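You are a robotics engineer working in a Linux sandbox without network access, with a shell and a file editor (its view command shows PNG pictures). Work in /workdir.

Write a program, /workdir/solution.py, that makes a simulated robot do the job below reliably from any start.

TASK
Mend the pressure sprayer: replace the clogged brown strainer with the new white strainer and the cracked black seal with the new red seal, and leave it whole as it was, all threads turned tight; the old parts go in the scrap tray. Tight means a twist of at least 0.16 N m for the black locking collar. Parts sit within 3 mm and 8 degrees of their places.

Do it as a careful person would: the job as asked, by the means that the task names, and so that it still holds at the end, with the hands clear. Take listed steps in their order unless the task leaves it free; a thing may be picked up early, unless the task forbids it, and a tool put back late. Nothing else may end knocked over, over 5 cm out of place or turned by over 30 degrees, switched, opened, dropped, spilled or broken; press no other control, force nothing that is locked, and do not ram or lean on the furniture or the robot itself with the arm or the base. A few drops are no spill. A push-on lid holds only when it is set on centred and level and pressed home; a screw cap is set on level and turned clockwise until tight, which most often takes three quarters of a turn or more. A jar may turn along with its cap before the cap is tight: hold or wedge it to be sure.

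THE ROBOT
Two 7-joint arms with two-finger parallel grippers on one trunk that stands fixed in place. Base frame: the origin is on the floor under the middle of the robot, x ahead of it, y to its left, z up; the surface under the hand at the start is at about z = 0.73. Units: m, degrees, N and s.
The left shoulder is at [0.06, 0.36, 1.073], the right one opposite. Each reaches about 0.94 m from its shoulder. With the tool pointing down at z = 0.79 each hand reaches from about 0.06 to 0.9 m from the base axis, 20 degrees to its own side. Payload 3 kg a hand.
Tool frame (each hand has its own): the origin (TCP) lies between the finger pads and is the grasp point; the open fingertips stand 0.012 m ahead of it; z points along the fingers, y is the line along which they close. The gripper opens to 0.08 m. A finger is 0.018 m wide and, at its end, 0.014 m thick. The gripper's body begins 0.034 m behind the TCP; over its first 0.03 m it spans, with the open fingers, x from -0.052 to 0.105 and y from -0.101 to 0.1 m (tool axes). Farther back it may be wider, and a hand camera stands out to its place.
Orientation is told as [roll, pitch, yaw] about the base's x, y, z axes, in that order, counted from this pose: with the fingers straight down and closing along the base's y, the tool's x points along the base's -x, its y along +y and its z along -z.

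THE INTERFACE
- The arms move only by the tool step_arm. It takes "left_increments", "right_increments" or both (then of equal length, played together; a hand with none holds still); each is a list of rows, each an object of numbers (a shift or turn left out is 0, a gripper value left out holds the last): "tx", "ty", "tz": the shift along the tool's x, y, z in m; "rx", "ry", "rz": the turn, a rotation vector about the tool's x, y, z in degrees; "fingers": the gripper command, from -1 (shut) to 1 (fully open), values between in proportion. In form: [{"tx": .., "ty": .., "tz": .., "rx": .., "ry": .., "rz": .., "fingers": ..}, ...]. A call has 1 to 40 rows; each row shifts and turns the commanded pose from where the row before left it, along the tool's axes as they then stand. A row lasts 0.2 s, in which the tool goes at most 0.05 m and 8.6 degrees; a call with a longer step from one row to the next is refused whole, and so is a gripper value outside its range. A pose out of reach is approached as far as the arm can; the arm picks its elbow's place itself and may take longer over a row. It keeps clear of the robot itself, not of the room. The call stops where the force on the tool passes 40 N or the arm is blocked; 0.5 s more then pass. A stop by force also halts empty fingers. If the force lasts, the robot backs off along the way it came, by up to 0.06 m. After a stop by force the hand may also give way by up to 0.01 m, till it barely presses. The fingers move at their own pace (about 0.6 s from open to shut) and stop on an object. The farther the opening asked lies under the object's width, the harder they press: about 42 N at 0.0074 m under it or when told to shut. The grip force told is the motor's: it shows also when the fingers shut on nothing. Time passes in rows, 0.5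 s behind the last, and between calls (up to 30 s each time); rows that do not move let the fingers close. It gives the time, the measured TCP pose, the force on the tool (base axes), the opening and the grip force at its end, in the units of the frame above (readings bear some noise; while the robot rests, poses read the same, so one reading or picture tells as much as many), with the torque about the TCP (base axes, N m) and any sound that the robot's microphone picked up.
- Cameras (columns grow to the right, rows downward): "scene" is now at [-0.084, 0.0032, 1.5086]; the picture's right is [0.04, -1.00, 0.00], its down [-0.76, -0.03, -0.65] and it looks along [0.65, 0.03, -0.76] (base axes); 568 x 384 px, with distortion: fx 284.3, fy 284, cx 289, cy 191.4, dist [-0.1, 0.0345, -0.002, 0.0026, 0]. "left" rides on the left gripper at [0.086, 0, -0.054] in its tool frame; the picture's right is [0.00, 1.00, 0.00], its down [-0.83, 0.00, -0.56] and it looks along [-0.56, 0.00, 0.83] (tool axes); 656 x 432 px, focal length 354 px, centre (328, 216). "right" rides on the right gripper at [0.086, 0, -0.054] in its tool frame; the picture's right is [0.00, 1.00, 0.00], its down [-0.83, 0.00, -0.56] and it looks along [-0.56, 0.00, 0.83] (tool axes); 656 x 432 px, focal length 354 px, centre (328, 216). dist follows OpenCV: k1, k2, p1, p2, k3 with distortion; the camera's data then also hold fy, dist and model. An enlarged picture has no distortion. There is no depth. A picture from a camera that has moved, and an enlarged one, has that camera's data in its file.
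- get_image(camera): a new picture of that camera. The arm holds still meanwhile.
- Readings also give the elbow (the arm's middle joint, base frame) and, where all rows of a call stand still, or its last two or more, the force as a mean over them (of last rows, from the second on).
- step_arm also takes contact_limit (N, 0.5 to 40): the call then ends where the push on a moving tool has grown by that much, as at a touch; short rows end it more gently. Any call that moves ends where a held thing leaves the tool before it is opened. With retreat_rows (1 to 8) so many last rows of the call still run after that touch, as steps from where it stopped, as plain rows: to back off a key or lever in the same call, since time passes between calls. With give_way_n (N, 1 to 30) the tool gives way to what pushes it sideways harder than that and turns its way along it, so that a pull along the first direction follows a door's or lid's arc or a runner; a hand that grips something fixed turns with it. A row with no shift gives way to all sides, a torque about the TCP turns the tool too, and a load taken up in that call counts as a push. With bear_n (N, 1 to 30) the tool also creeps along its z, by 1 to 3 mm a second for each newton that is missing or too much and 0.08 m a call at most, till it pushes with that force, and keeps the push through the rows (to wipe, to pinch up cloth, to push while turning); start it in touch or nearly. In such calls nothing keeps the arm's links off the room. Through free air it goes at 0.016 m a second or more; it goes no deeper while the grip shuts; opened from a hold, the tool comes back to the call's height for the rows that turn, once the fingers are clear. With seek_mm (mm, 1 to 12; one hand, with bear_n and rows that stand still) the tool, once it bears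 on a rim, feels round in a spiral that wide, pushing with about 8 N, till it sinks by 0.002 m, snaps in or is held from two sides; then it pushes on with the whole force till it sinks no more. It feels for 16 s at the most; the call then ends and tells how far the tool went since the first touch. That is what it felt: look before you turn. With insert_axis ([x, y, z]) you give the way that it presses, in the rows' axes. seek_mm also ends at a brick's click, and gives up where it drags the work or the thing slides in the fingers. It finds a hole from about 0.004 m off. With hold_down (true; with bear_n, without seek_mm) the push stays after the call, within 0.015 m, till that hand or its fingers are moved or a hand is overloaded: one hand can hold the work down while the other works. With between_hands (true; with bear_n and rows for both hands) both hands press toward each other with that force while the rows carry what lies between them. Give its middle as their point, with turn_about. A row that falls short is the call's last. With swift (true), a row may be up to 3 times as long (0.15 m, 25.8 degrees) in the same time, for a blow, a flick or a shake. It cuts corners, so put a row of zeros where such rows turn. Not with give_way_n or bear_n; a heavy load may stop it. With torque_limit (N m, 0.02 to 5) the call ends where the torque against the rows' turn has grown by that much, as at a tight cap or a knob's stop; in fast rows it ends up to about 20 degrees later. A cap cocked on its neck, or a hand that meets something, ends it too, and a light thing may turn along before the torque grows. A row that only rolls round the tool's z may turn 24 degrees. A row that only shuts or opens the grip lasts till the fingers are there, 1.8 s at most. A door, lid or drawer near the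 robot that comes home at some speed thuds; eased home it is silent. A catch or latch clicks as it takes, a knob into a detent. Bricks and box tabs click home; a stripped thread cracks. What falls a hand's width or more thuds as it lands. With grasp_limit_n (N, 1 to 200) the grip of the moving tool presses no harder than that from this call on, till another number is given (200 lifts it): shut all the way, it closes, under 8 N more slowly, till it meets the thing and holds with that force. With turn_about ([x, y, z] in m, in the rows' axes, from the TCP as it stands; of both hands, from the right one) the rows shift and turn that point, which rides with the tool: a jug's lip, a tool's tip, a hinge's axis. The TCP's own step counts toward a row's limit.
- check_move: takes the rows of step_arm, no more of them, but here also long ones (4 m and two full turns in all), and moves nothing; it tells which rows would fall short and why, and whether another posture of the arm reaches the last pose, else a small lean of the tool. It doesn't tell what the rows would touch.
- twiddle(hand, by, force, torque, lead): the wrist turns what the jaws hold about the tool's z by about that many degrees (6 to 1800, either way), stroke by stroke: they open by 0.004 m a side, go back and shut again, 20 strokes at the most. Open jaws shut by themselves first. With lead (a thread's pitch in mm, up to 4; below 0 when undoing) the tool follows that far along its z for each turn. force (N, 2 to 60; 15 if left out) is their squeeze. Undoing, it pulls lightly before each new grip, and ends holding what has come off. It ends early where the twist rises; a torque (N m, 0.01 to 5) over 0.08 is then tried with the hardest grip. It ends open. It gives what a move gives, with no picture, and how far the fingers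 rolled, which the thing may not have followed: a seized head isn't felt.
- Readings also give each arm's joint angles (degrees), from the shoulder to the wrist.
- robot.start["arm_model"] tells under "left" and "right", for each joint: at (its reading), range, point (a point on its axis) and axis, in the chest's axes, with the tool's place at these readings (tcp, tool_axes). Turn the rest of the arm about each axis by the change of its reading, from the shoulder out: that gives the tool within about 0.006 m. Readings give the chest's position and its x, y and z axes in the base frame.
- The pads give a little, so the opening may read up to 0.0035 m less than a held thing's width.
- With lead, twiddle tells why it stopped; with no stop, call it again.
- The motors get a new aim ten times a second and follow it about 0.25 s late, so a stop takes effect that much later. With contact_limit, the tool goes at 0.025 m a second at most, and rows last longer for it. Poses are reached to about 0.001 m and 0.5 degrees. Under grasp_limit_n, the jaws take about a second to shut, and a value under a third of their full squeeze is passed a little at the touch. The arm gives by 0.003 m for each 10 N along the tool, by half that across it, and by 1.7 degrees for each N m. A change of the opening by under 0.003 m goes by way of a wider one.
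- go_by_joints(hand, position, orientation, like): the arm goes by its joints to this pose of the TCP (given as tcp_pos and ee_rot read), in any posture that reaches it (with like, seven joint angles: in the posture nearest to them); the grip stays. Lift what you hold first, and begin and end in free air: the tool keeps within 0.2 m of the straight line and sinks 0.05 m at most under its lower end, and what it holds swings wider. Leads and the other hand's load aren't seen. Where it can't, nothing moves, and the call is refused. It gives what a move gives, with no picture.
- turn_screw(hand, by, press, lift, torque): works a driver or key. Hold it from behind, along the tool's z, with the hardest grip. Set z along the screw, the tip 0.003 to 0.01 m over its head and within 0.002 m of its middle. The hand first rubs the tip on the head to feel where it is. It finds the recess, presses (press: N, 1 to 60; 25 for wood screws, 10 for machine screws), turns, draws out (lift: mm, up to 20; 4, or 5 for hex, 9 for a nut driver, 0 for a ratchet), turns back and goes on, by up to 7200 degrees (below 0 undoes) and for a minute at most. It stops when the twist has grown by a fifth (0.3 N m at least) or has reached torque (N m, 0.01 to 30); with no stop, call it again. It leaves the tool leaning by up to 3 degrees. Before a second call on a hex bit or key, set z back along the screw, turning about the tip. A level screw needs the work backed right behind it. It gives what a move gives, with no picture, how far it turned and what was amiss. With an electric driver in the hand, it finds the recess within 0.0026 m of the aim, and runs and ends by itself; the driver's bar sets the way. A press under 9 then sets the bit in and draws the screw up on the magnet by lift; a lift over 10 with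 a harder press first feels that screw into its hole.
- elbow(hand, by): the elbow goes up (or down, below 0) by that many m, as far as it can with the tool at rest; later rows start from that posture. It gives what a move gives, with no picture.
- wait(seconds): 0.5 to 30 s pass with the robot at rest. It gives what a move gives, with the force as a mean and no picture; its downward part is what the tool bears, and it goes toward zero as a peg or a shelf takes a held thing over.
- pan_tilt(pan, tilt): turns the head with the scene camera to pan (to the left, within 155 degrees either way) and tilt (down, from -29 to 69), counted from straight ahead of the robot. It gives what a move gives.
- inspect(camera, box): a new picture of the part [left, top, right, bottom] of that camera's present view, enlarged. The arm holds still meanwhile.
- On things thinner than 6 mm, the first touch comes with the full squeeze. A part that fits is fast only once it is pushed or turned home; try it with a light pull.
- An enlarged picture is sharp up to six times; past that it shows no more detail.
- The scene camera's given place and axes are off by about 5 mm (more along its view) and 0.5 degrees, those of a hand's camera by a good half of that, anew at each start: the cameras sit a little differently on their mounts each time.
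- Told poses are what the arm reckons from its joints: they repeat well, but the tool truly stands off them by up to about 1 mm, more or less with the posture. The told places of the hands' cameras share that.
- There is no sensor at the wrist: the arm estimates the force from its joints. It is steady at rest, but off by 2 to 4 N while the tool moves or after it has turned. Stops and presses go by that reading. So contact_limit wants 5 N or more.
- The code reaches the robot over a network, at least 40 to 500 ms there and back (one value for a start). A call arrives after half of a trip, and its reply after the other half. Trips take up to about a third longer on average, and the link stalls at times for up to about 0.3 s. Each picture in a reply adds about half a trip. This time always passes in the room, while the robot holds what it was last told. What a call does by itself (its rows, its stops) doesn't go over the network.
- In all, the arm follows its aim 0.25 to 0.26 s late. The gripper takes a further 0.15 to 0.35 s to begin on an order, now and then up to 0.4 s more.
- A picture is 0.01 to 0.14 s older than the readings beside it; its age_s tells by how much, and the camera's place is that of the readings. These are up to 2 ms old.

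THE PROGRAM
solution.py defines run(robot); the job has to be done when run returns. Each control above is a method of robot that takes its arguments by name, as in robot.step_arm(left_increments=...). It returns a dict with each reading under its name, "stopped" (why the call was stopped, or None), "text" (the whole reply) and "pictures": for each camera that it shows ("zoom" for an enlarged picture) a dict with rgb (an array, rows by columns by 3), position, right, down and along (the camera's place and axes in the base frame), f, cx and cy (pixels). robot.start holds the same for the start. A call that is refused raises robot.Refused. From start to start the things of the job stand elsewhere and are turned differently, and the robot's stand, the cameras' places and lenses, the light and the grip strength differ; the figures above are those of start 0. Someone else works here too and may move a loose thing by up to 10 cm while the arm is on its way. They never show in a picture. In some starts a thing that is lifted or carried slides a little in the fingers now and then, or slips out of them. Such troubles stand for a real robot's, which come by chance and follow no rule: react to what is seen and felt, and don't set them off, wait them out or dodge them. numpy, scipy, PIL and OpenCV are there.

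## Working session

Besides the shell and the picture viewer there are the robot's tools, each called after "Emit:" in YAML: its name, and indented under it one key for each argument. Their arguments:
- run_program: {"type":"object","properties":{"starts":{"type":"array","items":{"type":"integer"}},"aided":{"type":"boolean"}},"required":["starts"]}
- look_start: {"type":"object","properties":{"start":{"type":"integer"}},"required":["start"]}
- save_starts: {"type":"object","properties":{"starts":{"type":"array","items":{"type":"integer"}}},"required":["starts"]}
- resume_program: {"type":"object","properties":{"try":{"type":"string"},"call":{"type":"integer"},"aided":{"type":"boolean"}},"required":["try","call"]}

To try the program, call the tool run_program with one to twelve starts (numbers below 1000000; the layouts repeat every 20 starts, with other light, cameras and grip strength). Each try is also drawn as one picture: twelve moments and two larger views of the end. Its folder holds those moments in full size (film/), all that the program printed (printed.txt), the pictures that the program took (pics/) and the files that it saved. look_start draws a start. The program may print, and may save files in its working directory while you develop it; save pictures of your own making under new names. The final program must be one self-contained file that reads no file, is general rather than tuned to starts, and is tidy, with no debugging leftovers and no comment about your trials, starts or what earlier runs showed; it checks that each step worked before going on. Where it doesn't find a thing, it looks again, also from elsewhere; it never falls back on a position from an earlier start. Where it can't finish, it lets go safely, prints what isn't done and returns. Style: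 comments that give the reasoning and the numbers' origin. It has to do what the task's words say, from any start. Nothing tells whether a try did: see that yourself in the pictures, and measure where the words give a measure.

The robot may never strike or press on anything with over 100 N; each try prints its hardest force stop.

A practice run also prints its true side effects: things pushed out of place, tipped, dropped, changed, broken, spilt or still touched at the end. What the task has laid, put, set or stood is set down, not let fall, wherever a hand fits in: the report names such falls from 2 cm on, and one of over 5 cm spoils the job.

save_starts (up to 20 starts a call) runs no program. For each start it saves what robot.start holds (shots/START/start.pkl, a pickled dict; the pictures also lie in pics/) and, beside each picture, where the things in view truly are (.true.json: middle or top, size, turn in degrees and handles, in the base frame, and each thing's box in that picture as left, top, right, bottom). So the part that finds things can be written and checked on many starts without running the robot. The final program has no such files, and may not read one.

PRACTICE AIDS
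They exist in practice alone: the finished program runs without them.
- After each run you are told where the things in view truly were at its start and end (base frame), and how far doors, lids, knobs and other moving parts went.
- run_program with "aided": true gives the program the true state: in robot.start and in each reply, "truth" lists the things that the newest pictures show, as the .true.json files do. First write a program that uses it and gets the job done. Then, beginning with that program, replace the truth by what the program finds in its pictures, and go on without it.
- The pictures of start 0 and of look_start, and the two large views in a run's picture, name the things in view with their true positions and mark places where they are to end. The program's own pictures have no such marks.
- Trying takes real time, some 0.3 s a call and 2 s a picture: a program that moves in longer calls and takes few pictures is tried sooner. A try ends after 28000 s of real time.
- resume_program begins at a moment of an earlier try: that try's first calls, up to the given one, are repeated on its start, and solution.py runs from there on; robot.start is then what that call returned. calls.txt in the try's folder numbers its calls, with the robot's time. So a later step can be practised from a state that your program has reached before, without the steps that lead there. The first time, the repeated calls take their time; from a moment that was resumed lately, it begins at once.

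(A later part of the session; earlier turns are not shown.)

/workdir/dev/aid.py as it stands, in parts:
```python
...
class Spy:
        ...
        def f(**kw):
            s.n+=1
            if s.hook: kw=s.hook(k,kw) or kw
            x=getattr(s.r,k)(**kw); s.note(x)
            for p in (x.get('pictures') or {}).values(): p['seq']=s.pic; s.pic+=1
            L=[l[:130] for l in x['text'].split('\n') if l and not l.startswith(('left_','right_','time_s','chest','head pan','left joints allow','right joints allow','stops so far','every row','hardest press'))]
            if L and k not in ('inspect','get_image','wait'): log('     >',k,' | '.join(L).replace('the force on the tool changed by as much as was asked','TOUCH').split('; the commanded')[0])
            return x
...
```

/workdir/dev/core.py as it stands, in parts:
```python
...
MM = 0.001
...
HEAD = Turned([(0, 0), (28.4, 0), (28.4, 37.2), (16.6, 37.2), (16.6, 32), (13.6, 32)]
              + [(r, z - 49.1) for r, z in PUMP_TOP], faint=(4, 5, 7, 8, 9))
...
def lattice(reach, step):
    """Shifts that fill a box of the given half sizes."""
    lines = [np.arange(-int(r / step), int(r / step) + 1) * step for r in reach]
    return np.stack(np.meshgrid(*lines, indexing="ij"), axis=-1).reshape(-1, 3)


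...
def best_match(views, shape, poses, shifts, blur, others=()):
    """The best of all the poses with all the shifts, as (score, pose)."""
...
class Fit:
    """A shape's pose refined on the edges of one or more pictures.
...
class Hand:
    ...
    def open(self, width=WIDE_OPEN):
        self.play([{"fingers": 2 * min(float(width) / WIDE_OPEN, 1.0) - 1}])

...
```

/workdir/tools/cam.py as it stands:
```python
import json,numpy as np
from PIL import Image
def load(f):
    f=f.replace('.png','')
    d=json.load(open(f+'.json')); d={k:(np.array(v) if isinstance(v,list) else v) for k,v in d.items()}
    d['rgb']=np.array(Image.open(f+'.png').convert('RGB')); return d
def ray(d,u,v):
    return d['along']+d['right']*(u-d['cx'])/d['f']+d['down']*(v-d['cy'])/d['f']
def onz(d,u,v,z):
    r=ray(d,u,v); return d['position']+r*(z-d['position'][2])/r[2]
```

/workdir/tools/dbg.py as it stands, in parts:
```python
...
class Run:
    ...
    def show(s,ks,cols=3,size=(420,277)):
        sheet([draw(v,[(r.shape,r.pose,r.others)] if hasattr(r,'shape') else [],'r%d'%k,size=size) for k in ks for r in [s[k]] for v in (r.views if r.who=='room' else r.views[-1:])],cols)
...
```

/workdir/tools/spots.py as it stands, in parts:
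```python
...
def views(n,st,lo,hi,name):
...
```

Emit:
run_program:
  starts: [112,113,114,115,116,117,118,119,120,121,127,131]

```text
start 112: the program ran to its end; ended at 776 s after 426 calls; force stops 0; side effects: none; picture: runs/029_start112/film.png
truly, at the start (base frame, m): new white strainer middle [0.48, -0.246, 0.772], turned -103.0 degrees; new red seal middle [0.619, 0.003, 0.744], turned 125.0 degrees; yellow-handled air pump middle [0.505, 0.09, 0.917], turned -90.0 degrees; black locking collar middle [0.505, 0.09, 0.922], turned -90.0 degrees; scrap tray top [0.433, -0.115, 0.742], turned -90.0 degrees; blue spray button middle [0.62, 0.5, 0.837], slid to -0.0 (shut 0.0, open 0.005); white spray button middle [0.612, -0.305, 0.839], slid to -0.0 (shut 0.0, open 0.005); blue spray head middle [0.62, 0.5, 0.805], turned 0.0 degrees; white spray head middle [0.612, -0.305, 0.807], turned 70.0 degrees; green spray button middle [0.73, 0.52, 0.839], slid to -0.0 (shut 0.0, open 0.005); pink spray button middle [0.682, -0.332, 0.837], slid to -0.0 (shut 0.0, open 0.005); green spray head middle [0.73, 0.52, 0.807], turned -120.0 degrees; pressure sprayer tank middle [0.505, 0.097, 0.826], turned -90.0 degrees; pink spray head middle [0.682, -0.332, 0.805], turned -140.0 degrees; blue-topped spray bottle middle [0.62, 0.5, 0.776], turned 0.0 degrees; white-topped spray bottle middle [0.612, -0.305, 0.777], turned 70.0 degrees
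truly, at the end (base frame, m): new red seal middle [0.505, 0.09, 0.926], turned 157.0 degrees; yellow-handled air pump middle [0.504, 0.09, 0.917], turned -11.0 degrees; black locking collar middle [0.505, 0.09, 0.922], turned 1.0 degrees; clogged brown strainer middle [0.432, -0.067, 0.784], turned -133.0 degrees; cracked black seal middle [0.433, -0.125, 0.748], turned -88.0 degrees; scrap tray top [0.433, -0.115, 0.742], turned -90.0 degrees; white spray button middle [0.612, -0.305, 0.839], slid to -0.0 (shut 0.0, open 0.005); white spray head middle [0.612, -0.305, 0.807], turned 70.0 degrees
truly, parts that move: blue spray button slides from 0 (shut) to 5 (open) mm: -0 at the start, -0 to -0 on the way, -0 at the end; white spray button slides from 0 (shut) to 5 (open) mm: -0 at the start, -0 to -0 on the way, -0 at the end; green spray button slides from 0 (shut) to 5 (open) mm: -0 at the start, -0 to -0 on the way, -0 at the end; pink spray button slides from 0 (shut) to 5 (open) mm: -0 at the start, -0 to -0 on the way, -0 at the end; purple spray button slides from 0 (shut) to 5 (open) mm: -0 at the start, -0 to -0 on the way, -0 at the end; dip tube of the white head turns from -32 (shut) to 32 (open) degrees: -0.1 at the start, -0.1 to -0.1 on the way, -0.1 at the end; flip lid of the solution bottle turns from 0 (shut) to 150 (open) degrees: -0 at the start, -0 to -0 on the way, -0 at the end; dip tube of the pink head turns from -32 (shut) to 32 (open) degrees: -0.1 at the start, -0.1 to -0.1 on the way, -0.1 at the end
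Setback: the collar slipped out of the fingers.
The sprayer is mended and the old parts are in the scrap tray.

start 113: the program ran to its end; ended at 718 s after 428 calls; force stops 0; side effects: none; picture: runs/029_start113/film.png
truly, at the start (base frame, m): new white strainer middle [0.739, 0.009, 0.78], turned -47.0 degrees; new red seal middle [0.732, 0.089, 0.744], turned 128.0 degrees; yellow-handled air pump middle [0.605, 0.14, 0.917], turned -90.0 degrees; black locking collar middle [0.605, 0.14, 0.922], turned -90.0 degrees; scrap tray top [0.533, -0.065, 0.742], turned -90.0 degrees; white spray button middle [0.712, -0.255, 0.839], slid to -0.0 (shut 0.0, open 0.005); white spray head middle [0.712, -0.255, 0.807], turned 70.0 degrees; pink spray button middle [0.782, -0.282, 0.837], slid to -0.0 (shut 0.0, open 0.005); pink spray head middle [0.782, -0.282, 0.805], turned -140.0 degrees; purple spray button middle [0.839, -0.273, 0.837], slid to -0.0 (shut 0.0, open 0.005); purple spray head middle [0.839, -0.273, 0.805], turned -30.0 degrees; white-topped spray bottle middle [0.712, -0.255, 0.777], turned 70.0 degrees; dip tube of the white head middle [0.712, -0.251, 0.756], turned to -0.1 degrees (shut -32.0, open 32.0); flip lid of the solution bottle middle [0.944, -0.289, 0.893], turned to -0.0 degrees (shut 0.0, open 150.0); pink-topped spray bottle middle [0.782, -0.282, 0.776], turned -140.0 degrees; teal cap middle [0.944, -0.289, 0.883], turned 160.0 degrees
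truly, at the end (base frame, m): yellow-handled air pump middle [0.604, 0.14, 0.917], turned -75.0 degrees; black locking collar middle [0.605, 0.14, 0.922], turned 0.0 degrees; clogged brown strainer middle [0.535, -0.018, 0.784], turned -148.0 degrees; cracked black seal middle [0.532, -0.075, 0.748], turned -88.0 degrees; scrap tray top [0.533, -0.065, 0.742], turned -90.0 degrees
truly, parts that move: white spray button slides from 0 (shut) to 5 (open) mm: -0 at the start, -0 to -0 on the way, -0 at the end; pink spray button slides from 0 (shut) to 5 (open) mm: -0 at the start, -0 to -0 on the way, -0 at the end; purple spray button slides from 0 (shut) to 5 (open) mm: -0 at the start, -0 to -0 on the way, -0 at the end; dip tube of the white head turns from -32 (shut) to 32 (open) degrees: -0.1 at the start, -0.1 to -0.1 on the way, -0.1 at the end; flip lid of the solution bottle turns from 0 (shut) to 150 (open) degrees: -0 at the start, -0 to -0 on the way, -0 at the end; blue spray button slides from 0 (shut) to 5 (open) mm: -0 at the start, -0 to -0 on the way, -0 at the end; green spray button slides from 0 (shut) to 5 (open) mm: -0 at the start, -0 to -0 on the way, -0 at the end; dip tube of the pink head turns from -32 (shut) to 32 (open) degrees: -0.1 at the start, -0.1 to -0.1 on the way, -0.1 at the end
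The sprayer is mended and the old parts are in the scrap tray.

start 114: the program ran to its end; ended at 650 s after 466 calls; force stops 0; side effects: none; picture: runs/029_start114/film.png
truly, at the start (base frame, m): new white strainer middle [0.534, -0.012, 0.78], turned -70.0 degrees; new red seal middle [0.443, -0.111, 0.744], turned 65.0 degrees; yellow-handled air pump middle [0.405, 0.09, 0.917], turned -90.0 degrees; black locking collar middle [0.405, 0.09, 0.922], turned -90.0 degrees; scrap tray top [0.333, -0.115, 0.742], turned -90.0 degrees; white spray button middle [0.512, -0.305, 0.839], slid to -0.0 (shut 0.0, open 0.005); white spray head middle [0.512, -0.305, 0.807], turned 70.0 degrees; pink spray button middle [0.582, -0.332, 0.837], slid to -0.0 (shut 0.0, open 0.005); purple spray button middle [0.639, -0.323, 0.837], slid to -0.0 (shut 0.0, open 0.005); pink spray head middle [0.582, -0.332, 0.805], turned -140.0 degrees; purple spray head middle [0.639, -0.323, 0.805], turned -30.0 degrees; flip lid of the solution bottle middle [0.744, -0.339, 0.893], turned to -0.0 degrees (shut 0.0, open 150.0); teal cap middle [0.744, -0.339, 0.883], turned 160.0 degrees; blue spray button middle [0.52, 0.5, 0.837], slid to -0.0 (shut 0.0, open 0.005); white-topped spray bottle middle [0.512, -0.305, 0.777], turned 70.0 degrees; blue spray head middle [0.52, 0.5, 0.805], turned 0.0 degrees
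truly, at the end (base frame, m): new white strainer middle [0.405, 0.09, 0.881], turned -109.0 degrees; yellow-handled air pump middle [0.405, 0.089, 0.917], turned -24.0 degrees; black locking collar middle [0.405, 0.09, 0.922], turned 4.0 degrees; clogged brown strainer middle [0.333, -0.066, 0.784], turned -135.0 degrees; cracked black seal middle [0.332, -0.124, 0.748], turned -75.0 degrees; scrap tray top [0.333, -0.115, 0.742], turned -90.0 degrees; white spray button middle [0.512, -0.305, 0.839], slid to -0.0 (shut 0.0, open 0.005); white spray head middle [0.512, -0.305, 0.807], turned 70.0 degrees; blue spray button middle [0.52, 0.5, 0.837], slid to -0.0 (shut 0.0, open 0.005); blue spray head middle [0.52, 0.5, 0.805], turned 0.0 degrees; pink spray button middle [0.582, -0.332, 0.837], slid to -0.0 (shut 0.0, open 0.005); pink spray head middle [0.582, -0.332, 0.805], turned -140.0 degrees; white-topped spray bottle middle [0.512, -0.305, 0.777], turned 70.0 degrees; white suction hose middle [0.328, 0.465, 0.734]; orange hose coupling middle [0.448, 0.445, 0.737], turned -90.0 degrees
truly, parts that move: white spray button slides from 0 (shut) to 5 (open) mm: -0 at the start, -0 to -0 on the way, -0 at the end; pink spray button slides from 0 (shut) to 5 (open) mm: -0 at the start, -0 to -0 on the way, -0 at the end; purple spray button slides from 0 (shut) to 5 (open) mm: -0 at the start, -0 to -0 on the way, -0 at the end; flip lid of the solution bottle turns from 0 (shut) to 150 (open) degrees: -0 at the start, -0 to -0 on the way, -0 at the end; blue spray button slides from 0 (shut) to 5 (open) mm: -0 at the start, -0 to -0 on the way, -0 at the end; dip tube of the white head turns from -32 (shut) to 32 (open) degrees: -0.1 at the start, -0.1 to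 -0.1 on the way, -0.1 at the end; green spray button slides from 0 (shut) to 5 (open) mm: -0 at the start, -0 to -0 on the way, -0 at the end; dip tube of the pink head turns from -32 (shut) to 32 (open) degrees: -0.1 at the start, -0.1 to -0.1 on the way, -0.1 at the end
Setback: the collar is no longer where it was.
The sprayer is mended and the old parts are in the scrap tray.

start 115: the program ran to its end; ended at 735 s after 450 calls; force stops 0; side effects: none; picture: runs/029_start115/film.png
truly, at the start (base frame, m): new white strainer middle [0.644, -0.267, 0.751], turned 5.0 degrees; new red seal middle [0.736, 0.023, 0.744], turned 157.0 degrees; yellow-handled air pump middle [0.605, 0.09, 0.917], turned -90.0 degrees; black locking collar middle [0.605, 0.09, 0.922], turned -90.0 degrees; scrap tray top [0.533, -0.115, 0.742], turned -90.0 degrees; pressure sprayer tank middle [0.605, 0.097, 0.826], turned -90.0 degrees; white spray button middle [0.712, -0.305, 0.839], slid to -0.0 (shut 0.0, open 0.005); white spray head middle [0.712, -0.305, 0.807], turned 70.0 degrees; pink spray button middle [0.782, -0.332, 0.837], slid to -0.0 (shut 0.0, open 0.005); scrap tray middle [0.533, -0.115, 0.753], turned -90.0 degrees; sprayer repair board middle [0.595, 0.09, 0.756], turned -90.0 degrees; pink spray head middle [0.782, -0.332, 0.805], turned -140.0 degrees; white-topped spray bottle middle [0.712, -0.305, 0.777], turned 70.0 degrees; dip tube of the white head middle [0.712, -0.301, 0.756], turned to -0.1 degrees (shut -32.0, open 32.0); white suction hose middle [0.528, 0.465, 0.734]; purple spray button middle [0.839, -0.323, 0.837], slid to -0.0 (shut 0.0, open 0.005)
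truly, at the end (base frame, m): yellow-handled air pump middle [0.604, 0.09, 0.917], turned -17.0 degrees; black locking collar middle [0.605, 0.09, 0.922], turned -5.0 degrees; clogged brown strainer middle [0.533, -0.066, 0.784], turned -148.0 degrees; cracked black seal middle [0.534, -0.124, 0.748], turned 152.0 degrees; scrap tray top [0.533, -0.115, 0.742], turned -90.0 degrees
truly, parts that move: white spray button slides from 0 (shut) to 5 (open) mm: -0 at the start, -0 to -0 on the way, -0 at the end; pink spray button slides from 0 (shut) to 5 (open) mm: -0 at the start, -0 to -0 on the way, -0 at the end; dip tube of the white head turns from -32 (shut) to 32 (open) degrees: -0.1 at the start, -0.1 to -0.1 on the way, -0.1 at the end; purple spray button slides from 0 (shut) to 5 (open) mm: -0 at the start, -0 to -0 on the way, -0 at the end; blue spray button slides from 0 (shut) to 5 (open) mm: -0 at the start, -0 to -0 on the way, -0 at the end; green spray button slides from 0 (shut) to 5 (open) mm: -0 at the start, -0 to -0 on the way, -0 at the end; dip tube of the green head turns from -32 (shut) to 32 (open) degrees: -0.1 at the start, -0.1 to -0.1 on the way, -0.1 at the end; flip lid of the solution bottle turns from 0 (shut) to 150 (open) degrees: -0 at the start, -0 to -0 on the way, -0 at the end
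The sprayer is mended and the old parts are in the scrap tray.

start 116: the program ran to its end; ended at 659 s after 426 calls; force stops 0; side effects: none; picture: runs/029_start116/film.png
truly, at the start (base frame, m): new white strainer middle [0.534, -0.001, 0.78], turned 164.0 degrees; new red seal middle [0.529, -0.107, 0.744], turned -80.0 degrees; yellow-handled air pump middle [0.405, 0.14, 0.917], turned -90.0 degrees; black locking collar middle [0.405, 0.14, 0.922], turned -90.0 degrees; scrap tray top [0.356, -0.066, 0.742], turned 91.0 degrees; white spray button middle [0.512, -0.255, 0.839], slid to -0.0 (shut 0.0, open 0.005); white spray head middle [0.512, -0.255, 0.807], turned 70.0 degrees; pink spray button middle [0.582, -0.282, 0.837], slid to -0.0 (shut 0.0, open 0.005); pink spray head middle [0.582, -0.282, 0.805], turned -140.0 degrees; purple spray button middle [0.639, -0.273, 0.837], slid to -0.0 (shut 0.0, open 0.005); pressure sprayer tank middle [0.405, 0.147, 0.826], turned -90.0 degrees; purple spray head middle [0.639, -0.273, 0.805], turned -30.0 degrees; white-topped spray bottle middle [0.512, -0.255, 0.777], turned 70.0 degrees; flip lid of the solution bottle middle [0.744, -0.289, 0.893], turned to -0.0 degrees (shut 0.0, open 150.0); teal cap middle [0.744, -0.289, 0.883], turned 160.0 degrees; dip tube of the white head middle [0.512, -0.251, 0.756], turned to -0.1 degrees (shut -32.0, open 32.0)
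truly, at the end (base frame, m): new white strainer middle [0.405, 0.139, 0.881], turned 136.0 degrees; new red seal middle [0.405, 0.14, 0.926], turned -112.0 degrees; yellow-handled air pump middle [0.405, 0.14, 0.917], turned -16.0 degrees; black locking collar middle [0.405, 0.14, 0.922], turned -9.0 degrees; clogged brown strainer middle [0.335, -0.025, 0.784], turned -148.0 degrees; cracked black seal middle [0.356, -0.077, 0.748], turned 152.0 degrees; scrap tray top [0.356, -0.066, 0.742], turned 91.0 degrees; white spray button middle [0.512, -0.255, 0.839], slid to -0.0 (shut 0.0, open 0.005); white spray head middle [0.512, -0.255, 0.807], turned 70.0 degrees; blue spray button middle [0.52, 0.55, 0.837], slid to -0.0 (shut 0.0, open 0.005); pink spray button middle [0.582, -0.282, 0.837], slid to -0.0 (shut 0.0, open 0.005); pressure sprayer tank middle [0.405, 0.147, 0.826], turned -91.0 degrees; blue spray head middle [0.52, 0.55, 0.805], turned 0.0 degrees; pink spray head middle [0.582, -0.282, 0.805], turned -140.0 degrees; white-topped spray bottle middle [0.512, -0.255, 0.777], turned 70.0 degrees
truly, parts that move: white spray button slides from 0 (shut) to 5 (open) mm: -0 at the start, -0 to -0 on the way, -0 at the end; pink spray button slides from 0 (shut) to 5 (open) mm: -0 at the start, -0 to -0 on the way, -0 at the end; purple spray button slides from 0 (shut) to 5 (open) mm: -0 at the start, -0 to -0 on the way, -0 at the end; flip lid of the solution bottle turns from 0 (shut) to 150 (open) degrees: -0 at the start, -0 to -0 on the way, -0 at the end; dip tube of the white head turns from -32 (shut) to 32 (open) degrees: -0.1 at the start, -0.1 to -0.1 on the way, -0.1 at the end; blue spray button slides from 0 (shut) to 5 (open) mm: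 -0 at the start, -0 to -0 on the way, -0 at the end; green spray button slides from 0 (shut) to 5 (open) mm: -0 at the start, -0 to -0 on the way, -0 at the end; dip tube of the pink head turns from -32 (shut) to 32 (open) degrees: -0.1 at the start, -0.1 to -0.1 on the way, -0.1 at the end
The sprayer is mended and the old parts are in the scrap tray.

start 117: the program ran to its end; ended at 676 s after 423 calls; force stops 0; side effects: none; picture: runs/029_start117/film.png
truly, at the start (base frame, m): new white strainer middle [0.432, -0.052, 0.78], turned 88.0 degrees; new red seal middle [0.537, -0.139, 0.744], turned 90.0 degrees; yellow-handled air pump middle [0.405, 0.14, 0.917], turned -90.0 degrees; black locking collar middle [0.405, 0.14, 0.922], turned -90.0 degrees; scrap tray top [0.333, -0.065, 0.742], turned -90.0 degrees; white spray button middle [0.512, -0.255, 0.839], slid to -0.0 (shut 0.0, open 0.005); pink spray button middle [0.582, -0.282, 0.837], slid to -0.0 (shut 0.0, open 0.005); flip lid of the solution bottle middle [0.744, -0.289, 0.893], turned to -0.0 degrees (shut 0.0, open 150.0); purple spray button middle [0.639, -0.273, 0.837], slid to -0.0 (shut 0.0, open 0.005); white spray head middle [0.512, -0.255, 0.807], turned 70.0 degrees; teal cap middle [0.744, -0.289, 0.883], turned 160.0 degrees; pink spray head middle [0.582, -0.282, 0.805], turned -140.0 degrees; purple spray head middle [0.639, -0.273, 0.805], turned -30.0 degrees; pressure sprayer tank middle [0.405, 0.147, 0.826], turned -90.0 degrees; white-topped spray bottle middle [0.512, -0.255, 0.777], turned 70.0 degrees; pink-topped spray bottle middle [0.582, -0.282, 0.776], turned -140.0 degrees
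truly, at the end (base frame, m): new white strainer middle [0.405, 0.14, 0.881], turned 52.0 degrees; new red seal middle [0.405, 0.14, 0.926], turned 102.0 degrees; yellow-handled air pump middle [0.405, 0.14, 0.917], turned -20.0 degrees; black locking collar middle [0.405, 0.14, 0.922], turned 10.0 degrees; clogged brown strainer middle [0.333, -0.016, 0.784], turned -134.0 degrees; cracked black seal middle [0.332, -0.074, 0.748], turned -74.0 degrees; scrap tray top [0.333, -0.065, 0.742], turned -90.0 degrees; white spray button middle [0.512, -0.255, 0.839], slid to -0.0 (shut 0.0, open 0.005); white spray head middle [0.512, -0.255, 0.807], turned 70.0 degrees; blue spray button middle [0.52, 0.55, 0.837], slid to -0.0 (shut 0.0, open 0.005); pink spray button middle [0.582, -0.282, 0.837], slid to -0.0 (shut 0.0, open 0.005); pressure sprayer tank middle [0.405, 0.147, 0.826], turned -89.0 degrees; blue spray head middle [0.52, 0.55, 0.805], turned 0.0 degrees; pink spray head middle [0.582, -0.282, 0.805], turned -140.0 degrees
truly, parts that move: white spray button slides from 0 (shut) to 5 (open) mm: -0 at the start, -0 to -0 on the way, -0 at the end; pink spray button slides from 0 (shut) to 5 (open) mm: -0 at the start, -0 to -0 on the way, -0 at the end; flip lid of the solution bottle turns from 0 (shut) to 150 (open) degrees: -0 at the start, -0 to -0 on the way, -0 at the end; purple spray button slides from 0 (shut) to 5 (open) mm: -0 at the start, -0 to -0 on the way, -0 at the end; blue spray button slides from 0 (shut) to 5 (open) mm: -0 at the start, -0 to -0 on the way, -0 at the end; green spray button slides from 0 (shut) to 5 (open) mm: -0 at the start, -0 to -0 on the way, -0 at the end; dip tube of the white head turns from -32 (shut)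 to 32 (open) degrees: -0.1 at the start, -0.1 to -0.1 on the way, -0.1 at the end; dip tube of the purple head turns from -32 (shut) to 32 (open) degrees: -0.1 at the start, -0.1 to -0.1 on the way, -0.1 at the end
Setback: the collar slipped out of the fingers.
The sprayer is mended and the old parts are in the scrap tray.

start 118: the program ran to its end; ended at 982 s after 642 calls; force stops 0; side effects: none; picture: runs/029_start118/film.png
truly, at the start (base frame, m): new white strainer middle [0.5, 0.008, 0.78], turned -12.0 degrees; new red seal middle [0.482, -0.186, 0.74], turned 162.0 degrees; yellow-handled air pump middle [0.405, 0.14, 0.917], turned -90.0 degrees; black locking collar middle [0.405, 0.14, 0.922], turned -90.0 degrees; scrap tray top [0.333, -0.065, 0.742], turned -90.0 degrees; white spray button middle [0.512, -0.255, 0.839], slid to -0.0 (shut 0.0, open 0.005); white spray head middle [0.512, -0.255, 0.807], turned 70.0 degrees; pink spray button middle [0.582, -0.282, 0.837], slid to -0.0 (shut 0.0, open 0.005); purple spray button middle [0.639, -0.273, 0.837], slid to -0.0 (shut 0.0, open 0.005); pink spray head middle [0.582, -0.282, 0.805], turned -140.0 degrees; purple spray head middle [0.639, -0.273, 0.805], turned -30.0 degrees; flip lid of the solution bottle middle [0.744, -0.289, 0.893], turned to -0.0 degrees (shut 0.0, open 150.0); teal cap middle [0.744, -0.289, 0.883], turned 160.0 degrees; pressure sprayer tank middle [0.405, 0.147, 0.826], turned -90.0 degrees; white-topped spray bottle middle [0.512, -0.255, 0.777], turned 70.0 degrees; dip tube of the white head middle [0.512, -0.251, 0.756], turned to -0.1 degrees (shut -32.0, open 32.0)
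truly, at the end (base frame, m): new white strainer middle [0.405, 0.14, 0.881], turned -45.0 degrees; yellow-handled air pump middle [0.405, 0.14, 0.917], turned 14.0 degrees; black locking collar middle [0.405, 0.14, 0.922], turned 1.0 degrees; clogged brown strainer middle [0.333, -0.016, 0.784], turned -134.0 degrees; cracked black seal middle [0.334, -0.075, 0.748], turned 151.0 degrees; scrap tray top [0.333, -0.065, 0.742], turned -90.0 degrees; white spray button middle [0.512, -0.255, 0.839], slid to -0.0 (shut 0.0, open 0.005); white spray head middle [0.512, -0.255, 0.807], turned 70.0 degrees; blue spray button middle [0.52, 0.55, 0.837], slid to -0.0 (shut 0.0, open 0.005); pink spray button middle [0.582, -0.282, 0.837], slid to -0.0 (shut 0.0, open 0.005); pressure sprayer tank middle [0.405, 0.147, 0.826], turned -90.0 degrees; blue spray head middle [0.52, 0.55, 0.805], turned 0.0 degrees; pink spray head middle [0.582, -0.282, 0.805], turned -140.0 degrees
truly, parts that move: white spray button slides from 0 (shut) to 5 (open) mm: -0 at the start, -0 to -0 on the way, -0 at the end; pink spray button slides from 0 (shut) to 5 (open) mm: -0 at the start, -0 to -0 on the way, -0 at the end; purple spray button slides from 0 (shut) to 5 (open) mm: -0 at the start, -0 to -0 on the way, -0 at the end; flip lid of the solution bottle turns from 0 (shut) to 150 (open) degrees: -0 at the start, -0 to -0 on the way, -0 at the end; dip tube of the white head turns from -32 (shut) to 32 (open) degrees: -0.1 at the start, -0.1 to -0.1 on the way, -0.1 at the end; blue spray button slides from 0 (shut) to 5 (open) mm: -0 at the start, -0 to -0 on the way, -0 at the end; green spray button slides from 0 (shut) to 5 (open) mm: -0 at the start, -0 to -0 on the way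, -0 at the end; dip tube of the pink head turns from -32 (shut) to 32 (open) degrees: -0.1 at the start, -0.1 to -0.1 on the way, -0.1 at the end
Setback: the pump slipped out of the fingers.
Setback: the new seal is no longer where it was.
Setback: the fingers did not close on the new seal.
Setback: the fingers did not close on the new seal.
Setback: the right hand was held up on its way.
Setback: the fingers did not close on the new seal.
The sprayer is mended and the old parts are in the scrap tray.

start 119: the program ran to its end; ended at 604 s after 425 calls; force stops 0; side effects: none; picture: runs/029_start119/film.png
truly, at the start (base frame, m): new white strainer middle [0.607, 0.065, 0.78], turned -75.0 degrees; new red seal middle [0.615, -0.182, 0.741], turned -180.0 degrees; yellow-handled air pump middle [0.505, 0.14, 0.917], turned -90.0 degrees; black locking collar middle [0.505, 0.14, 0.922], turned -90.0 degrees; scrap tray top [0.433, -0.065, 0.742], turned -90.0 degrees; white spray button middle [0.612, -0.255, 0.839], slid to -0.0 (shut 0.0, open 0.005); pink spray button middle [0.682, -0.282, 0.837], slid to -0.0 (shut 0.0, open 0.005); white spray head middle [0.612, -0.255, 0.807], turned 70.0 degrees; purple spray button middle [0.739, -0.273, 0.837], slid to -0.0 (shut 0.0, open 0.005); pink spray head middle [0.682, -0.282, 0.805], turned -140.0 degrees; flip lid of the solution bottle middle [0.844, -0.289, 0.893], turned to -0.0 degrees (shut 0.0, open 150.0); teal cap middle [0.844, -0.289, 0.883], turned 160.0 degrees; purple spray head middle [0.739, -0.273, 0.805], turned -30.0 degrees; pressure sprayer tank middle [0.505, 0.147, 0.826], turned -90.0 degrees; white-topped spray bottle middle [0.612, -0.255, 0.777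], turned 70.0 degrees; pink-topped spray bottle middle [0.682, -0.282, 0.776], turned -140.0 degrees
truly, at the end (base frame, m): new white strainer middle [0.505, 0.141, 0.881], turned 68.0 degrees; yellow-handled air pump middle [0.504, 0.141, 0.917], turned -18.0 degrees; black locking collar middle [0.505, 0.14, 0.922], turned 1.0 degrees; clogged brown strainer middle [0.434, -0.016, 0.784], turned -148.0 degrees; cracked black seal middle [0.433, -0.075, 0.748], turned 152.0 degrees; scrap tray top [0.433, -0.065, 0.742], turned -90.0 degrees; white spray button middle [0.612, -0.255, 0.839], slid to -0.0 (shut 0.0, open 0.005)
truly, parts that move: white spray button slides from 0 (shut) to 5 (open) mm: -0 at the start, -0 to -0 on the way, -0 at the end; pink spray button slides from 0 (shut) to 5 (open) mm: -0 at the start, -0 to -0 on the way, -0 at the end; purple spray button slides from 0 (shut) to 5 (open) mm: -0 at the start, -0 to -0 on the way, -0 at the end; flip lid of the solution bottle turns from 0 (shut) to 150 (open) degrees: -0 at the start, -0 to -0 on the way, -0 at the end; blue spray button slides from 0 (shut) to 5 (open) mm: -0 at the start, -0 to -0 on the way, -0 at the end; green spray button slides from 0 (shut) to 5 (open) mm: -0 at the start, -0 to -0 on the way, -0 at the end; dip tube of the white head turns from -32 (shut) to 32 (open) degrees: -0.1 at the start, -0.1 to -0.1 on the way, -0.1 at the end; dip tube of the purple head turns from -32 (shut) to 32 (open) degrees: -0.1 at the start, -0.1 to -0.1 on the way, -0.1 at the end
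The sprayer is mended and the old parts are in the scrap tray.

start 120: the program ran to its end; ended at 794 s after 518 calls; force stops 0; side effects: none; picture: runs/029_start120/film.png
truly, at the start (base frame, m): new white strainer middle [0.665, -0.042, 0.78], turned 158.0 degrees; new red seal middle [0.627, -0.21, 0.744], turned -49.0 degrees; yellow-handled air pump middle [0.555, 0.09, 0.917], turned -90.0 degrees; black locking collar middle [0.555, 0.09, 0.922], turned -90.0 degrees; scrap tray top [0.483, -0.115, 0.742], turned -90.0 degrees; white spray button middle [0.663, -0.305, 0.839], slid to -0.0 (shut 0.0, open 0.005); white spray head middle [0.663, -0.305, 0.807], turned 70.0 degrees; pressure sprayer tank middle [0.555, 0.097, 0.826], turned -90.0 degrees; pink spray button middle [0.732, -0.331, 0.837], slid to -0.0 (shut 0.0, open 0.005); pink spray head middle [0.732, -0.331, 0.805], turned -140.0 degrees; purple spray button middle [0.789, -0.323, 0.837], slid to -0.0 (shut 0.0, open 0.005); white-topped spray bottle middle [0.663, -0.305, 0.777], turned 70.0 degrees; purple spray head middle [0.789, -0.323, 0.805], turned -30.0 degrees; sprayer repair board middle [0.545, 0.09, 0.756], turned -90.0 degrees; pink-topped spray bottle middle [0.732, -0.331, 0.776], turned -140.0 degrees
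truly, at the end (base frame, m): new white strainer middle [0.555, 0.09, 0.881], turned 90.0 degrees; new red seal middle [0.554, 0.09, 0.926], turned -82.0 degrees; yellow-handled air pump middle [0.554, 0.09, 0.917], turned -29.0 degrees; black locking collar middle [0.555, 0.09, 0.922], turned 2.0 degrees; clogged brown strainer middle [0.504, -0.074, 0.784], turned -134.0 degrees; cracked black seal middle [0.484, -0.124, 0.748], turned 151.0 degrees; scrap tray top [0.483, -0.115, 0.742], turned -90.0 degrees
truly, parts that move: white spray button slides from 0 (shut) to 5 (open) mm: -0 at the start, -0 to -0 on the way, -0 at the end; pink spray button slides from 0 (shut) to 5 (open) mm: -0 at the start, -0 to -0 on the way, -0 at the end; purple spray button slides from 0 (shut) to 5 (open) mm: -0 at the start, -0 to -0 on the way, -0 at the end; blue spray button slides from 0 (shut) to 5 (open) mm: -0 at the start, -0 to -0 on the way, -0 at the end; green spray button slides from 0 (shut) to 5 (open) mm: -0 at the start, -0 to -0 on the way, -0 at the end; dip tube of the white head turns from -32 (shut) to 32 (open) degrees: -0.1 at the start, -0.1 to -0.1 on the way, -0.1 at the end; dip tube of the purple head turns from -32 (shut) to 32 (open) degrees: -0.1 at the start, -0.1 to -0.1 on the way, -0.1 at the end; flip lid of the solution bottle turns from 0 (shut) to 150 (open) degrees: -0 at the start, -0 to -0 on the way, -0 at the end
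Setback: the new strainer slipped out of the fingers.
Setback: the collar is no longer where it was.
The sprayer is mended and the old parts are in the scrap tray.

start 121: the program ran to its end; ended at 671 s after 496 calls; force stops 0; side effects: none; picture: runs/029_start121/film.png
truly, at the start (base frame, m): new white strainer middle [0.547, 0.069, 0.78], turned -125.0 degrees; new red seal middle [0.53, -0.194, 0.744], turned -56.0 degrees; yellow-handled air pump middle [0.455, 0.09, 0.917], turned -90.0 degrees; black locking collar middle [0.455, 0.09, 0.922], turned -90.0 degrees; scrap tray top [0.383, -0.115, 0.742], turned -90.0 degrees; white spray button middle [0.563, -0.305, 0.839], slid to -0.0 (shut 0.0, open 0.005); pink spray button middle [0.632, -0.331, 0.837], slid to -0.0 (shut 0.0, open 0.005); white spray head middle [0.563, -0.305, 0.807], turned 70.0 degrees; purple spray button middle [0.689, -0.323, 0.837], slid to -0.0 (shut 0.0, open 0.005); pink spray head middle [0.632, -0.331, 0.805], turned -140.0 degrees; flip lid of the solution bottle middle [0.794, -0.338, 0.893], turned to -0.0 degrees (shut 0.0, open 150.0); purple spray head middle [0.689, -0.323, 0.805], turned -30.0 degrees; teal cap middle [0.794, -0.339, 0.883], turned 160.0 degrees; white-topped spray bottle middle [0.563, -0.305, 0.777], turned 70.0 degrees; pink-topped spray bottle middle [0.632, -0.331, 0.776], turned -140.0 degrees; purple-topped spray bottle middle [0.689, -0.323, 0.776], turned -30.0 degrees
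truly, at the end (base frame, m): new white strainer middle [0.455, 0.089, 0.881], turned 22.0 degrees; new red seal middle [0.454, 0.089, 0.926], turned -75.0 degrees; yellow-handled air pump middle [0.454, 0.09, 0.917], turned -25.0 degrees; black locking collar middle [0.455, 0.09, 0.922], turned -6.0 degrees; clogged brown strainer middle [0.363, -0.074, 0.784], turned -149.0 degrees; cracked black seal middle [0.384, -0.125, 0.748], turned 151.0 degrees; scrap tray top [0.383, -0.115, 0.742], turned -90.0 degrees; white spray button middle [0.563, -0.305, 0.839], slid to -0.0 (shut 0.0, open 0.005); white spray head middle [0.563, -0.305, 0.807], turned 70.0 degrees; blue spray button middle [0.57, 0.5, 0.837], slid to -0.0 (shut 0.0, open 0.005); blue spray head middle [0.57, 0.5, 0.805], turned 0.0 degrees; white suction hose middle [0.378, 0.465, 0.734]; pink spray button middle [0.632, -0.331, 0.837], slid to -0.0 (shut 0.0, open 0.005)
truly, parts that move: white spray button slides from 0 (shut) to 5 (open) mm: -0 at the start, -0 to -0 on the way, -0 at the end; pink spray button slides from 0 (shut) to 5 (open) mm: -0 at the start, -0 to -0 on the way, -0 at the end; purple spray button slides from 0 (shut) to 5 (open) mm: -0 at the start, -0 to -0 on the way, -0 at the end; flip lid of the solution bottle turns from 0 (shut) to 150 (open) degrees: -0 at the start, -0 to -0 on the way, -0 at the end; blue spray button slides from 0 (shut) to 5 (open) mm: -0 at the start, -0 to -0 on the way, -0 at the end; green spray button slides from 0 (shut) to 5 (open) mm: -0 at the start, -0 to -0 on the way, -0 at the end; dip tube of the white head turns from -32 (shut) to 32 (open) degrees: -0.1 at the start, -0.1 to -0.1 on the way, -0.1 at the end; dip tube of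 the purple head turns from -32 (shut) to 32 (open) degrees: -0.1 at the start, -0.1 to -0.1 on the way, -0.1 at the end
Setback: the collar slipped out of the fingers.
The sprayer is mended and the old parts are in the scrap tray.

start 127: the program ran to its end; ended at 673 s after 446 calls; force stops 0; side effects: none; picture: runs/029_start127/film.png
truly, at the start (base frame, m): new white strainer middle [0.707, -0.218, 0.751], turned -145.0 degrees; new red seal middle [0.604, -0.132, 0.744], turned 47.0 degrees; yellow-handled air pump middle [0.555, 0.14, 0.917], turned -90.0 degrees; black locking collar middle [0.555, 0.14, 0.922], turned -90.0 degrees; scrap tray top [0.483, -0.065, 0.742], turned -90.0 degrees; white spray button middle [0.662, -0.255, 0.839], slid to -0.0 (shut 0.0, open 0.005); white spray head middle [0.662, -0.255, 0.807], turned 69.0 degrees; pink spray button middle [0.734, -0.286, 0.837], slid to -0.0 (shut 0.0, open 0.005); pressure sprayer tank middle [0.555, 0.147, 0.826], turned -90.0 degrees; pink spray head middle [0.734, -0.286, 0.805], turned -144.0 degrees; purple spray button middle [0.789, -0.273, 0.837], slid to -0.0 (shut 0.0, open 0.005); purple spray head middle [0.789, -0.273, 0.805], turned -30.0 degrees; white-topped spray bottle middle [0.662, -0.255, 0.777], turned 69.0 degrees; flip lid of the solution bottle middle [0.894, -0.289, 0.893], turned to -0.0 degrees (shut 0.0, open 150.0); dip tube of the white head middle [0.662, -0.251, 0.756], turned to -0.1 degrees (shut -32.0, open 32.0); teal cap middle [0.894, -0.289, 0.883], turned 160.0 degrees
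truly, at the end (base frame, m): new white strainer middle [0.555, 0.14, 0.881], turned 7.0 degrees; new red seal middle [0.554, 0.14, 0.926], turned 98.0 degrees; yellow-handled air pump middle [0.555, 0.14, 0.917], turned -23.0 degrees; black locking collar middle [0.555, 0.14, 0.922], turned 5.0 degrees; clogged brown strainer middle [0.482, -0.016, 0.784], turned -141.0 degrees; cracked black seal middle [0.483, -0.074, 0.748], turned -78.0 degrees; scrap tray top [0.483, -0.065, 0.742], turned -90.0 degrees
truly, parts that move: white spray button slides from 0 (shut) to 5 (open) mm: -0 at the start, -0 to -0 on the way, -0 at the end; pink spray button slides from 0 (shut) to 5 (open) mm: -0 at the start, -0 to -0 on the way, -0 at the end; purple spray button slides from 0 (shut) to 5 (open) mm: -0 at the start, -0 to -0 on the way, -0 at the end; flip lid of the solution bottle turns from 0 (shut) to 150 (open) degrees: -0 at the start, -0 to -0 on the way, -0 at the end; dip tube of the white head turns from -32 (shut) to 32 (open) degrees: -0.1 at the start, -0.1 to -0.1 on the way, -0.1 at the end; blue spray button slides from 0 (shut) to 5 (open) mm: -0 at the start, -0 to -0 on the way, -0 at the end; green spray button slides from 0 (shut) to 5 (open) mm: -0 at the start, -0 to -0 on the way, -0 at the end; dip tube of the pink head turns from -32 (shut) to 32 (open) degrees: -0 at the start, -0 to -0 on the way, -0 at the end
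Setback: the new seal does not sit right.
The sprayer is mended and the old parts are in the scrap tray.

start 131: the program ran to its end; ended at 185 s after 148 calls; force stops 0; side effects: none; picture: runs/029_start131/film.png
truly, at the start (base frame, m): new white strainer middle [0.536, 0.019, 0.78], turned -8.0 degrees; new red seal middle [0.502, 0.146, 0.744], turned 136.0 degrees; yellow-handled air pump middle [0.405, 0.14, 0.917], turned -90.0 degrees; black locking collar middle [0.405, 0.14, 0.922], turned -90.0 degrees; scrap tray top [0.333, -0.065, 0.742], turned -90.0 degrees; flip lid of the solution bottle middle [0.744, -0.289, 0.893], turned to -0.0 degrees (shut 0.0, open 150.0); teal cap middle [0.744, -0.289, 0.883], turned 160.0 degrees; pressure sprayer tank middle [0.405, 0.147, 0.826], turned -90.0 degrees; purple spray button middle [0.639, -0.273, 0.837], slid to -0.0 (shut 0.0, open 0.005); pressure sprayer leaflet middle [0.712, 0.008, 0.863], turned -88.0 degrees; pink spray button middle [0.582, -0.282, 0.837], slid to -0.0 (shut 0.0, open 0.005); white spray button middle [0.512, -0.255, 0.839], slid to -0.0 (shut 0.0, open 0.005); purple spray head middle [0.639, -0.273, 0.805], turned -30.0 degrees; pink spray head middle [0.582, -0.282, 0.805], turned -140.0 degrees; white spray head middle [0.512, -0.255, 0.807], turned 70.0 degrees; blue spray button middle [0.52, 0.55, 0.837], slid to -0.0 (shut 0.0, open 0.005)
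truly, at the end (base frame, m): new white strainer middle [0.536, 0.019, 0.78], turned -8.0 degrees; new red seal middle [0.502, 0.146, 0.744], turned 136.0 degrees; yellow-handled air pump middle [0.405, 0.14, 0.917], turned -90.0 degrees; black locking collar middle [0.405, 0.14, 0.922], turned -90.0 degrees; scrap tray top [0.333, -0.065, 0.742], turned -90.0 degrees; white spray button middle [0.512, -0.255, 0.839], slid to -0.0 (shut 0.0, open 0.005); white spray head middle [0.512, -0.255, 0.807], turned 70.0 degrees; blue spray button middle [0.52, 0.55, 0.837], slid to -0.0 (shut 0.0, open 0.005); pink spray button middle [0.582, -0.282, 0.837], slid to -0.0 (shut 0.0, open 0.005); pressure sprayer tank middle [0.405, 0.147, 0.826], turned -90.0 degrees; blue spray head middle [0.52, 0.55, 0.805], turned 0.0 degrees; pink spray head middle [0.582, -0.282, 0.805], turned -140.0 degrees
truly, parts that move: flip lid of the solution bottle turns from 0 (shut) to 150 (open) degrees: -0 at the start, -0 to -0 on the way, -0 at the end; purple spray button slides from 0 (shut) to 5 (open) mm: -0 at the start, -0 to -0 on the way, -0 at the end; pink spray button slides from 0 (shut) to 5 (open) mm: -0 at the start, -0 to -0 on the way, -0 at the end; white spray button slides from 0 (shut) to 5 (open) mm: -0 at the start, -0 to -0 on the way, -0 at the end; blue spray button slides from 0 (shut) to 5 (open) mm: -0 at the start, -0 to -0 on the way, -0 at the end
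Setback: the right camera does not see the sprayer.
Setback: the right camera does not see the sprayer.
Setback: the right camera does not see the sprayer.
Setback: the right camera does not see the sprayer.
Setback: the right camera does not see the sprayer.
Setback: the right camera does not see the sprayer.
Setback: the right camera does not see the sprayer.
Setback: the right camera does not see the sprayer.
Stopped: 8 tries went wrong. Not done: find the sprayer, take off the collar, take out the pump, take out the old seal, take out the old strainer, fit the new strainer, fit the new seal, put back the pump, put back the collar, tighten the collar, see both old parts into the scrap tray.
```

```bash
cd /workdir && head -14 runs/029_start131/log.txt | cut -c1-200; ./py - <<'EOF'
from dbg import *
R=Run(29,131)
R.show([0,1,2,3],2,(640,424))
EOF
```

```text
#4 5s    fit r0 find_sprayer BOARD 0.80 [393.4 136.8 -180.4] tilt 0.00
#7 11s    fit r1 calibrate HEAD 0.92 [20.5 9.8 -20.3] tilt 0.00
#13 15s    fit r2 calibrate HEAD 0.94 [20.3 9.1 -20.3] tilt 0.00
#18 23s    fit r3 calibrate HEAD 0.28 [17.5 12.6 -14.4] tilt 0.00
#18 23s !!! Mishap the right camera does not see the sprayer
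#22 28s    fit r4 find_sprayer BOARD 0.81 [-0.1 -1.1 -180.4] tilt 0.00
#25 33s    fit r5 calibrate HEAD 0.84 [20.6 9.6 -19.9] tilt 0.00
#31 38s    fit r6 calibrate HEAD 0.94 [20.4 9.4 -20.3] tilt 0.00
#36 46s    fit r7 calibrate HEAD 0.28 [21.8 15.1 -17.2] tilt 0.00
#36 46s !!! Mishap the right camera does not see the sprayer
#40 50s    fit r8 find_sprayer BOARD 0.81 [-0.1 -1.1 -180.5] tilt 0.00
#43 55s    fit r9 calibrate HEAD 0.92 [21.2 10.4 -20.9] tilt 0.00
#49 60s    fit r10 calibrate HEAD 0.92 [20.6 9.4 -20.1] tilt 0.00
#54 68s    fit r11 calibrate HEAD 0.27 [15.4 9.4 -25.6] tilt 0.00
```

View /tmp/a.png

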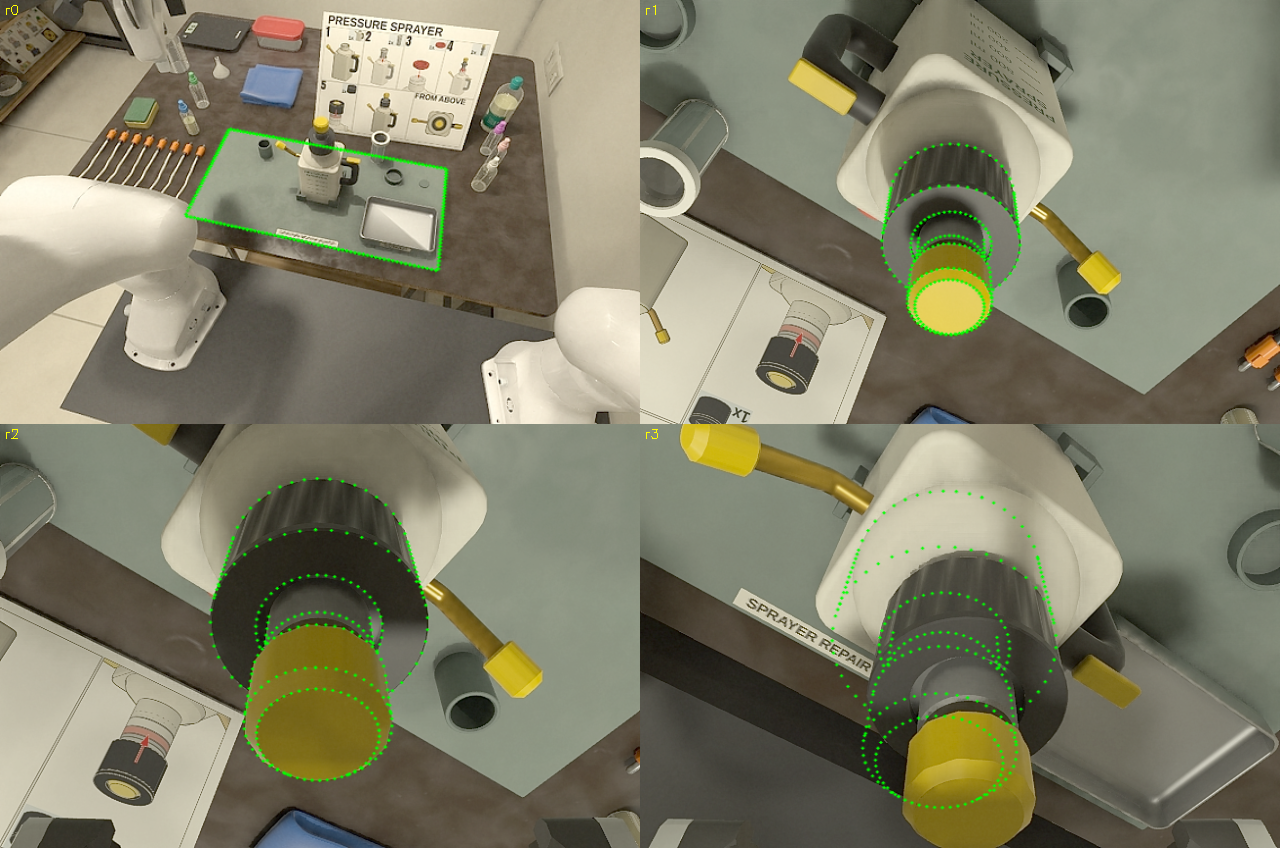

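```bash
cd /workdir && cat > /tmp/c1.py <<'EOF'
from dbg import *
R=Run(29,131); head=R[1].pose; v=R[3].views[0]
t=time.time(); sh=lattice((0.04,0.04,0.04),2*MM)@v.camera.axes.T
s,p=best_match([v],HEAD,[head],sh,1.2*MM); f=Fit([v],HEAD,p,.01,0); print(s,f.share,(f.pose.foot-head.foot)@v.camera.axes/MM,(p.foot-head.foot)@v.camera.axes/MM,time.time()-t)
rows=[];first=[]
for d in sorted(glob.glob('/workdir/runs/0[12][0-9]_start*/rec.pkl')):
    rec=[r for r in pickle.load(open(d,'rb')) if r['who']=='calibrate']
    if len(rec)!=8: continue
    for k in (0,4):
        rows.append(np.concatenate([(rec[k+i]['pose'][0]-rec[k]['pose'][0])@rec[k+i]['views'][0]['cam'][1]/MM for i in (1,2,3)]))
    import re
    l=[l for l in open(d[:-7]+'log.txt') if 'calibrate HEAD' in l][0]; e=np.array(re.search(r'\[(.*?)\]',l).group(1).split(),float)-[0,0,-10.9]
    first.append(np.r_[e,e@rec[0]['views'][0]['cam'][1]])
rows=np.array(rows); first=np.array(first); print(len(rows)); print('sd',rows.std(0)); print('max',abs(rows).max(0)); print('first sd',first.std(0),'max',abs(first).max(0))
EOF
./py /tmp/c1.py; grep -h '   calibrate' runs/02[2-9]*/log.txt | sed 's/.*\] \[//; s/\]//' | python3 -c "
import sys,numpy as np
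a=np.loadtxt(sys.stdin)-[86,0,-54]; c=a@np.array([[0,1,0],[-.83,0,-.56],[-.56,0,.83]]).T; print(len(a),c.std(0),abs(c).max(0))"
```

```text
0.5564671985253818 0.9192307692307692 [ 1.99 19.47 12.9 ] [ 2. 18. 10.] 0.33350110054016113
212
sd [0.4  0.35 0.4  4.15 3.91 2.55 2.67 2.38 2.45]
max [ 1.25  0.97  2.28 15.61 13.47  7.88  6.98  8.06  7.16]
first sd [7.24 5.17 2.82 5.16 6.41 4.4 ] max [21.7  16.2   8.4  15.99 14.57 14.17]
126 [1.66475268 1.60557478 3.17520733] [5.    4.541 9.351]
```

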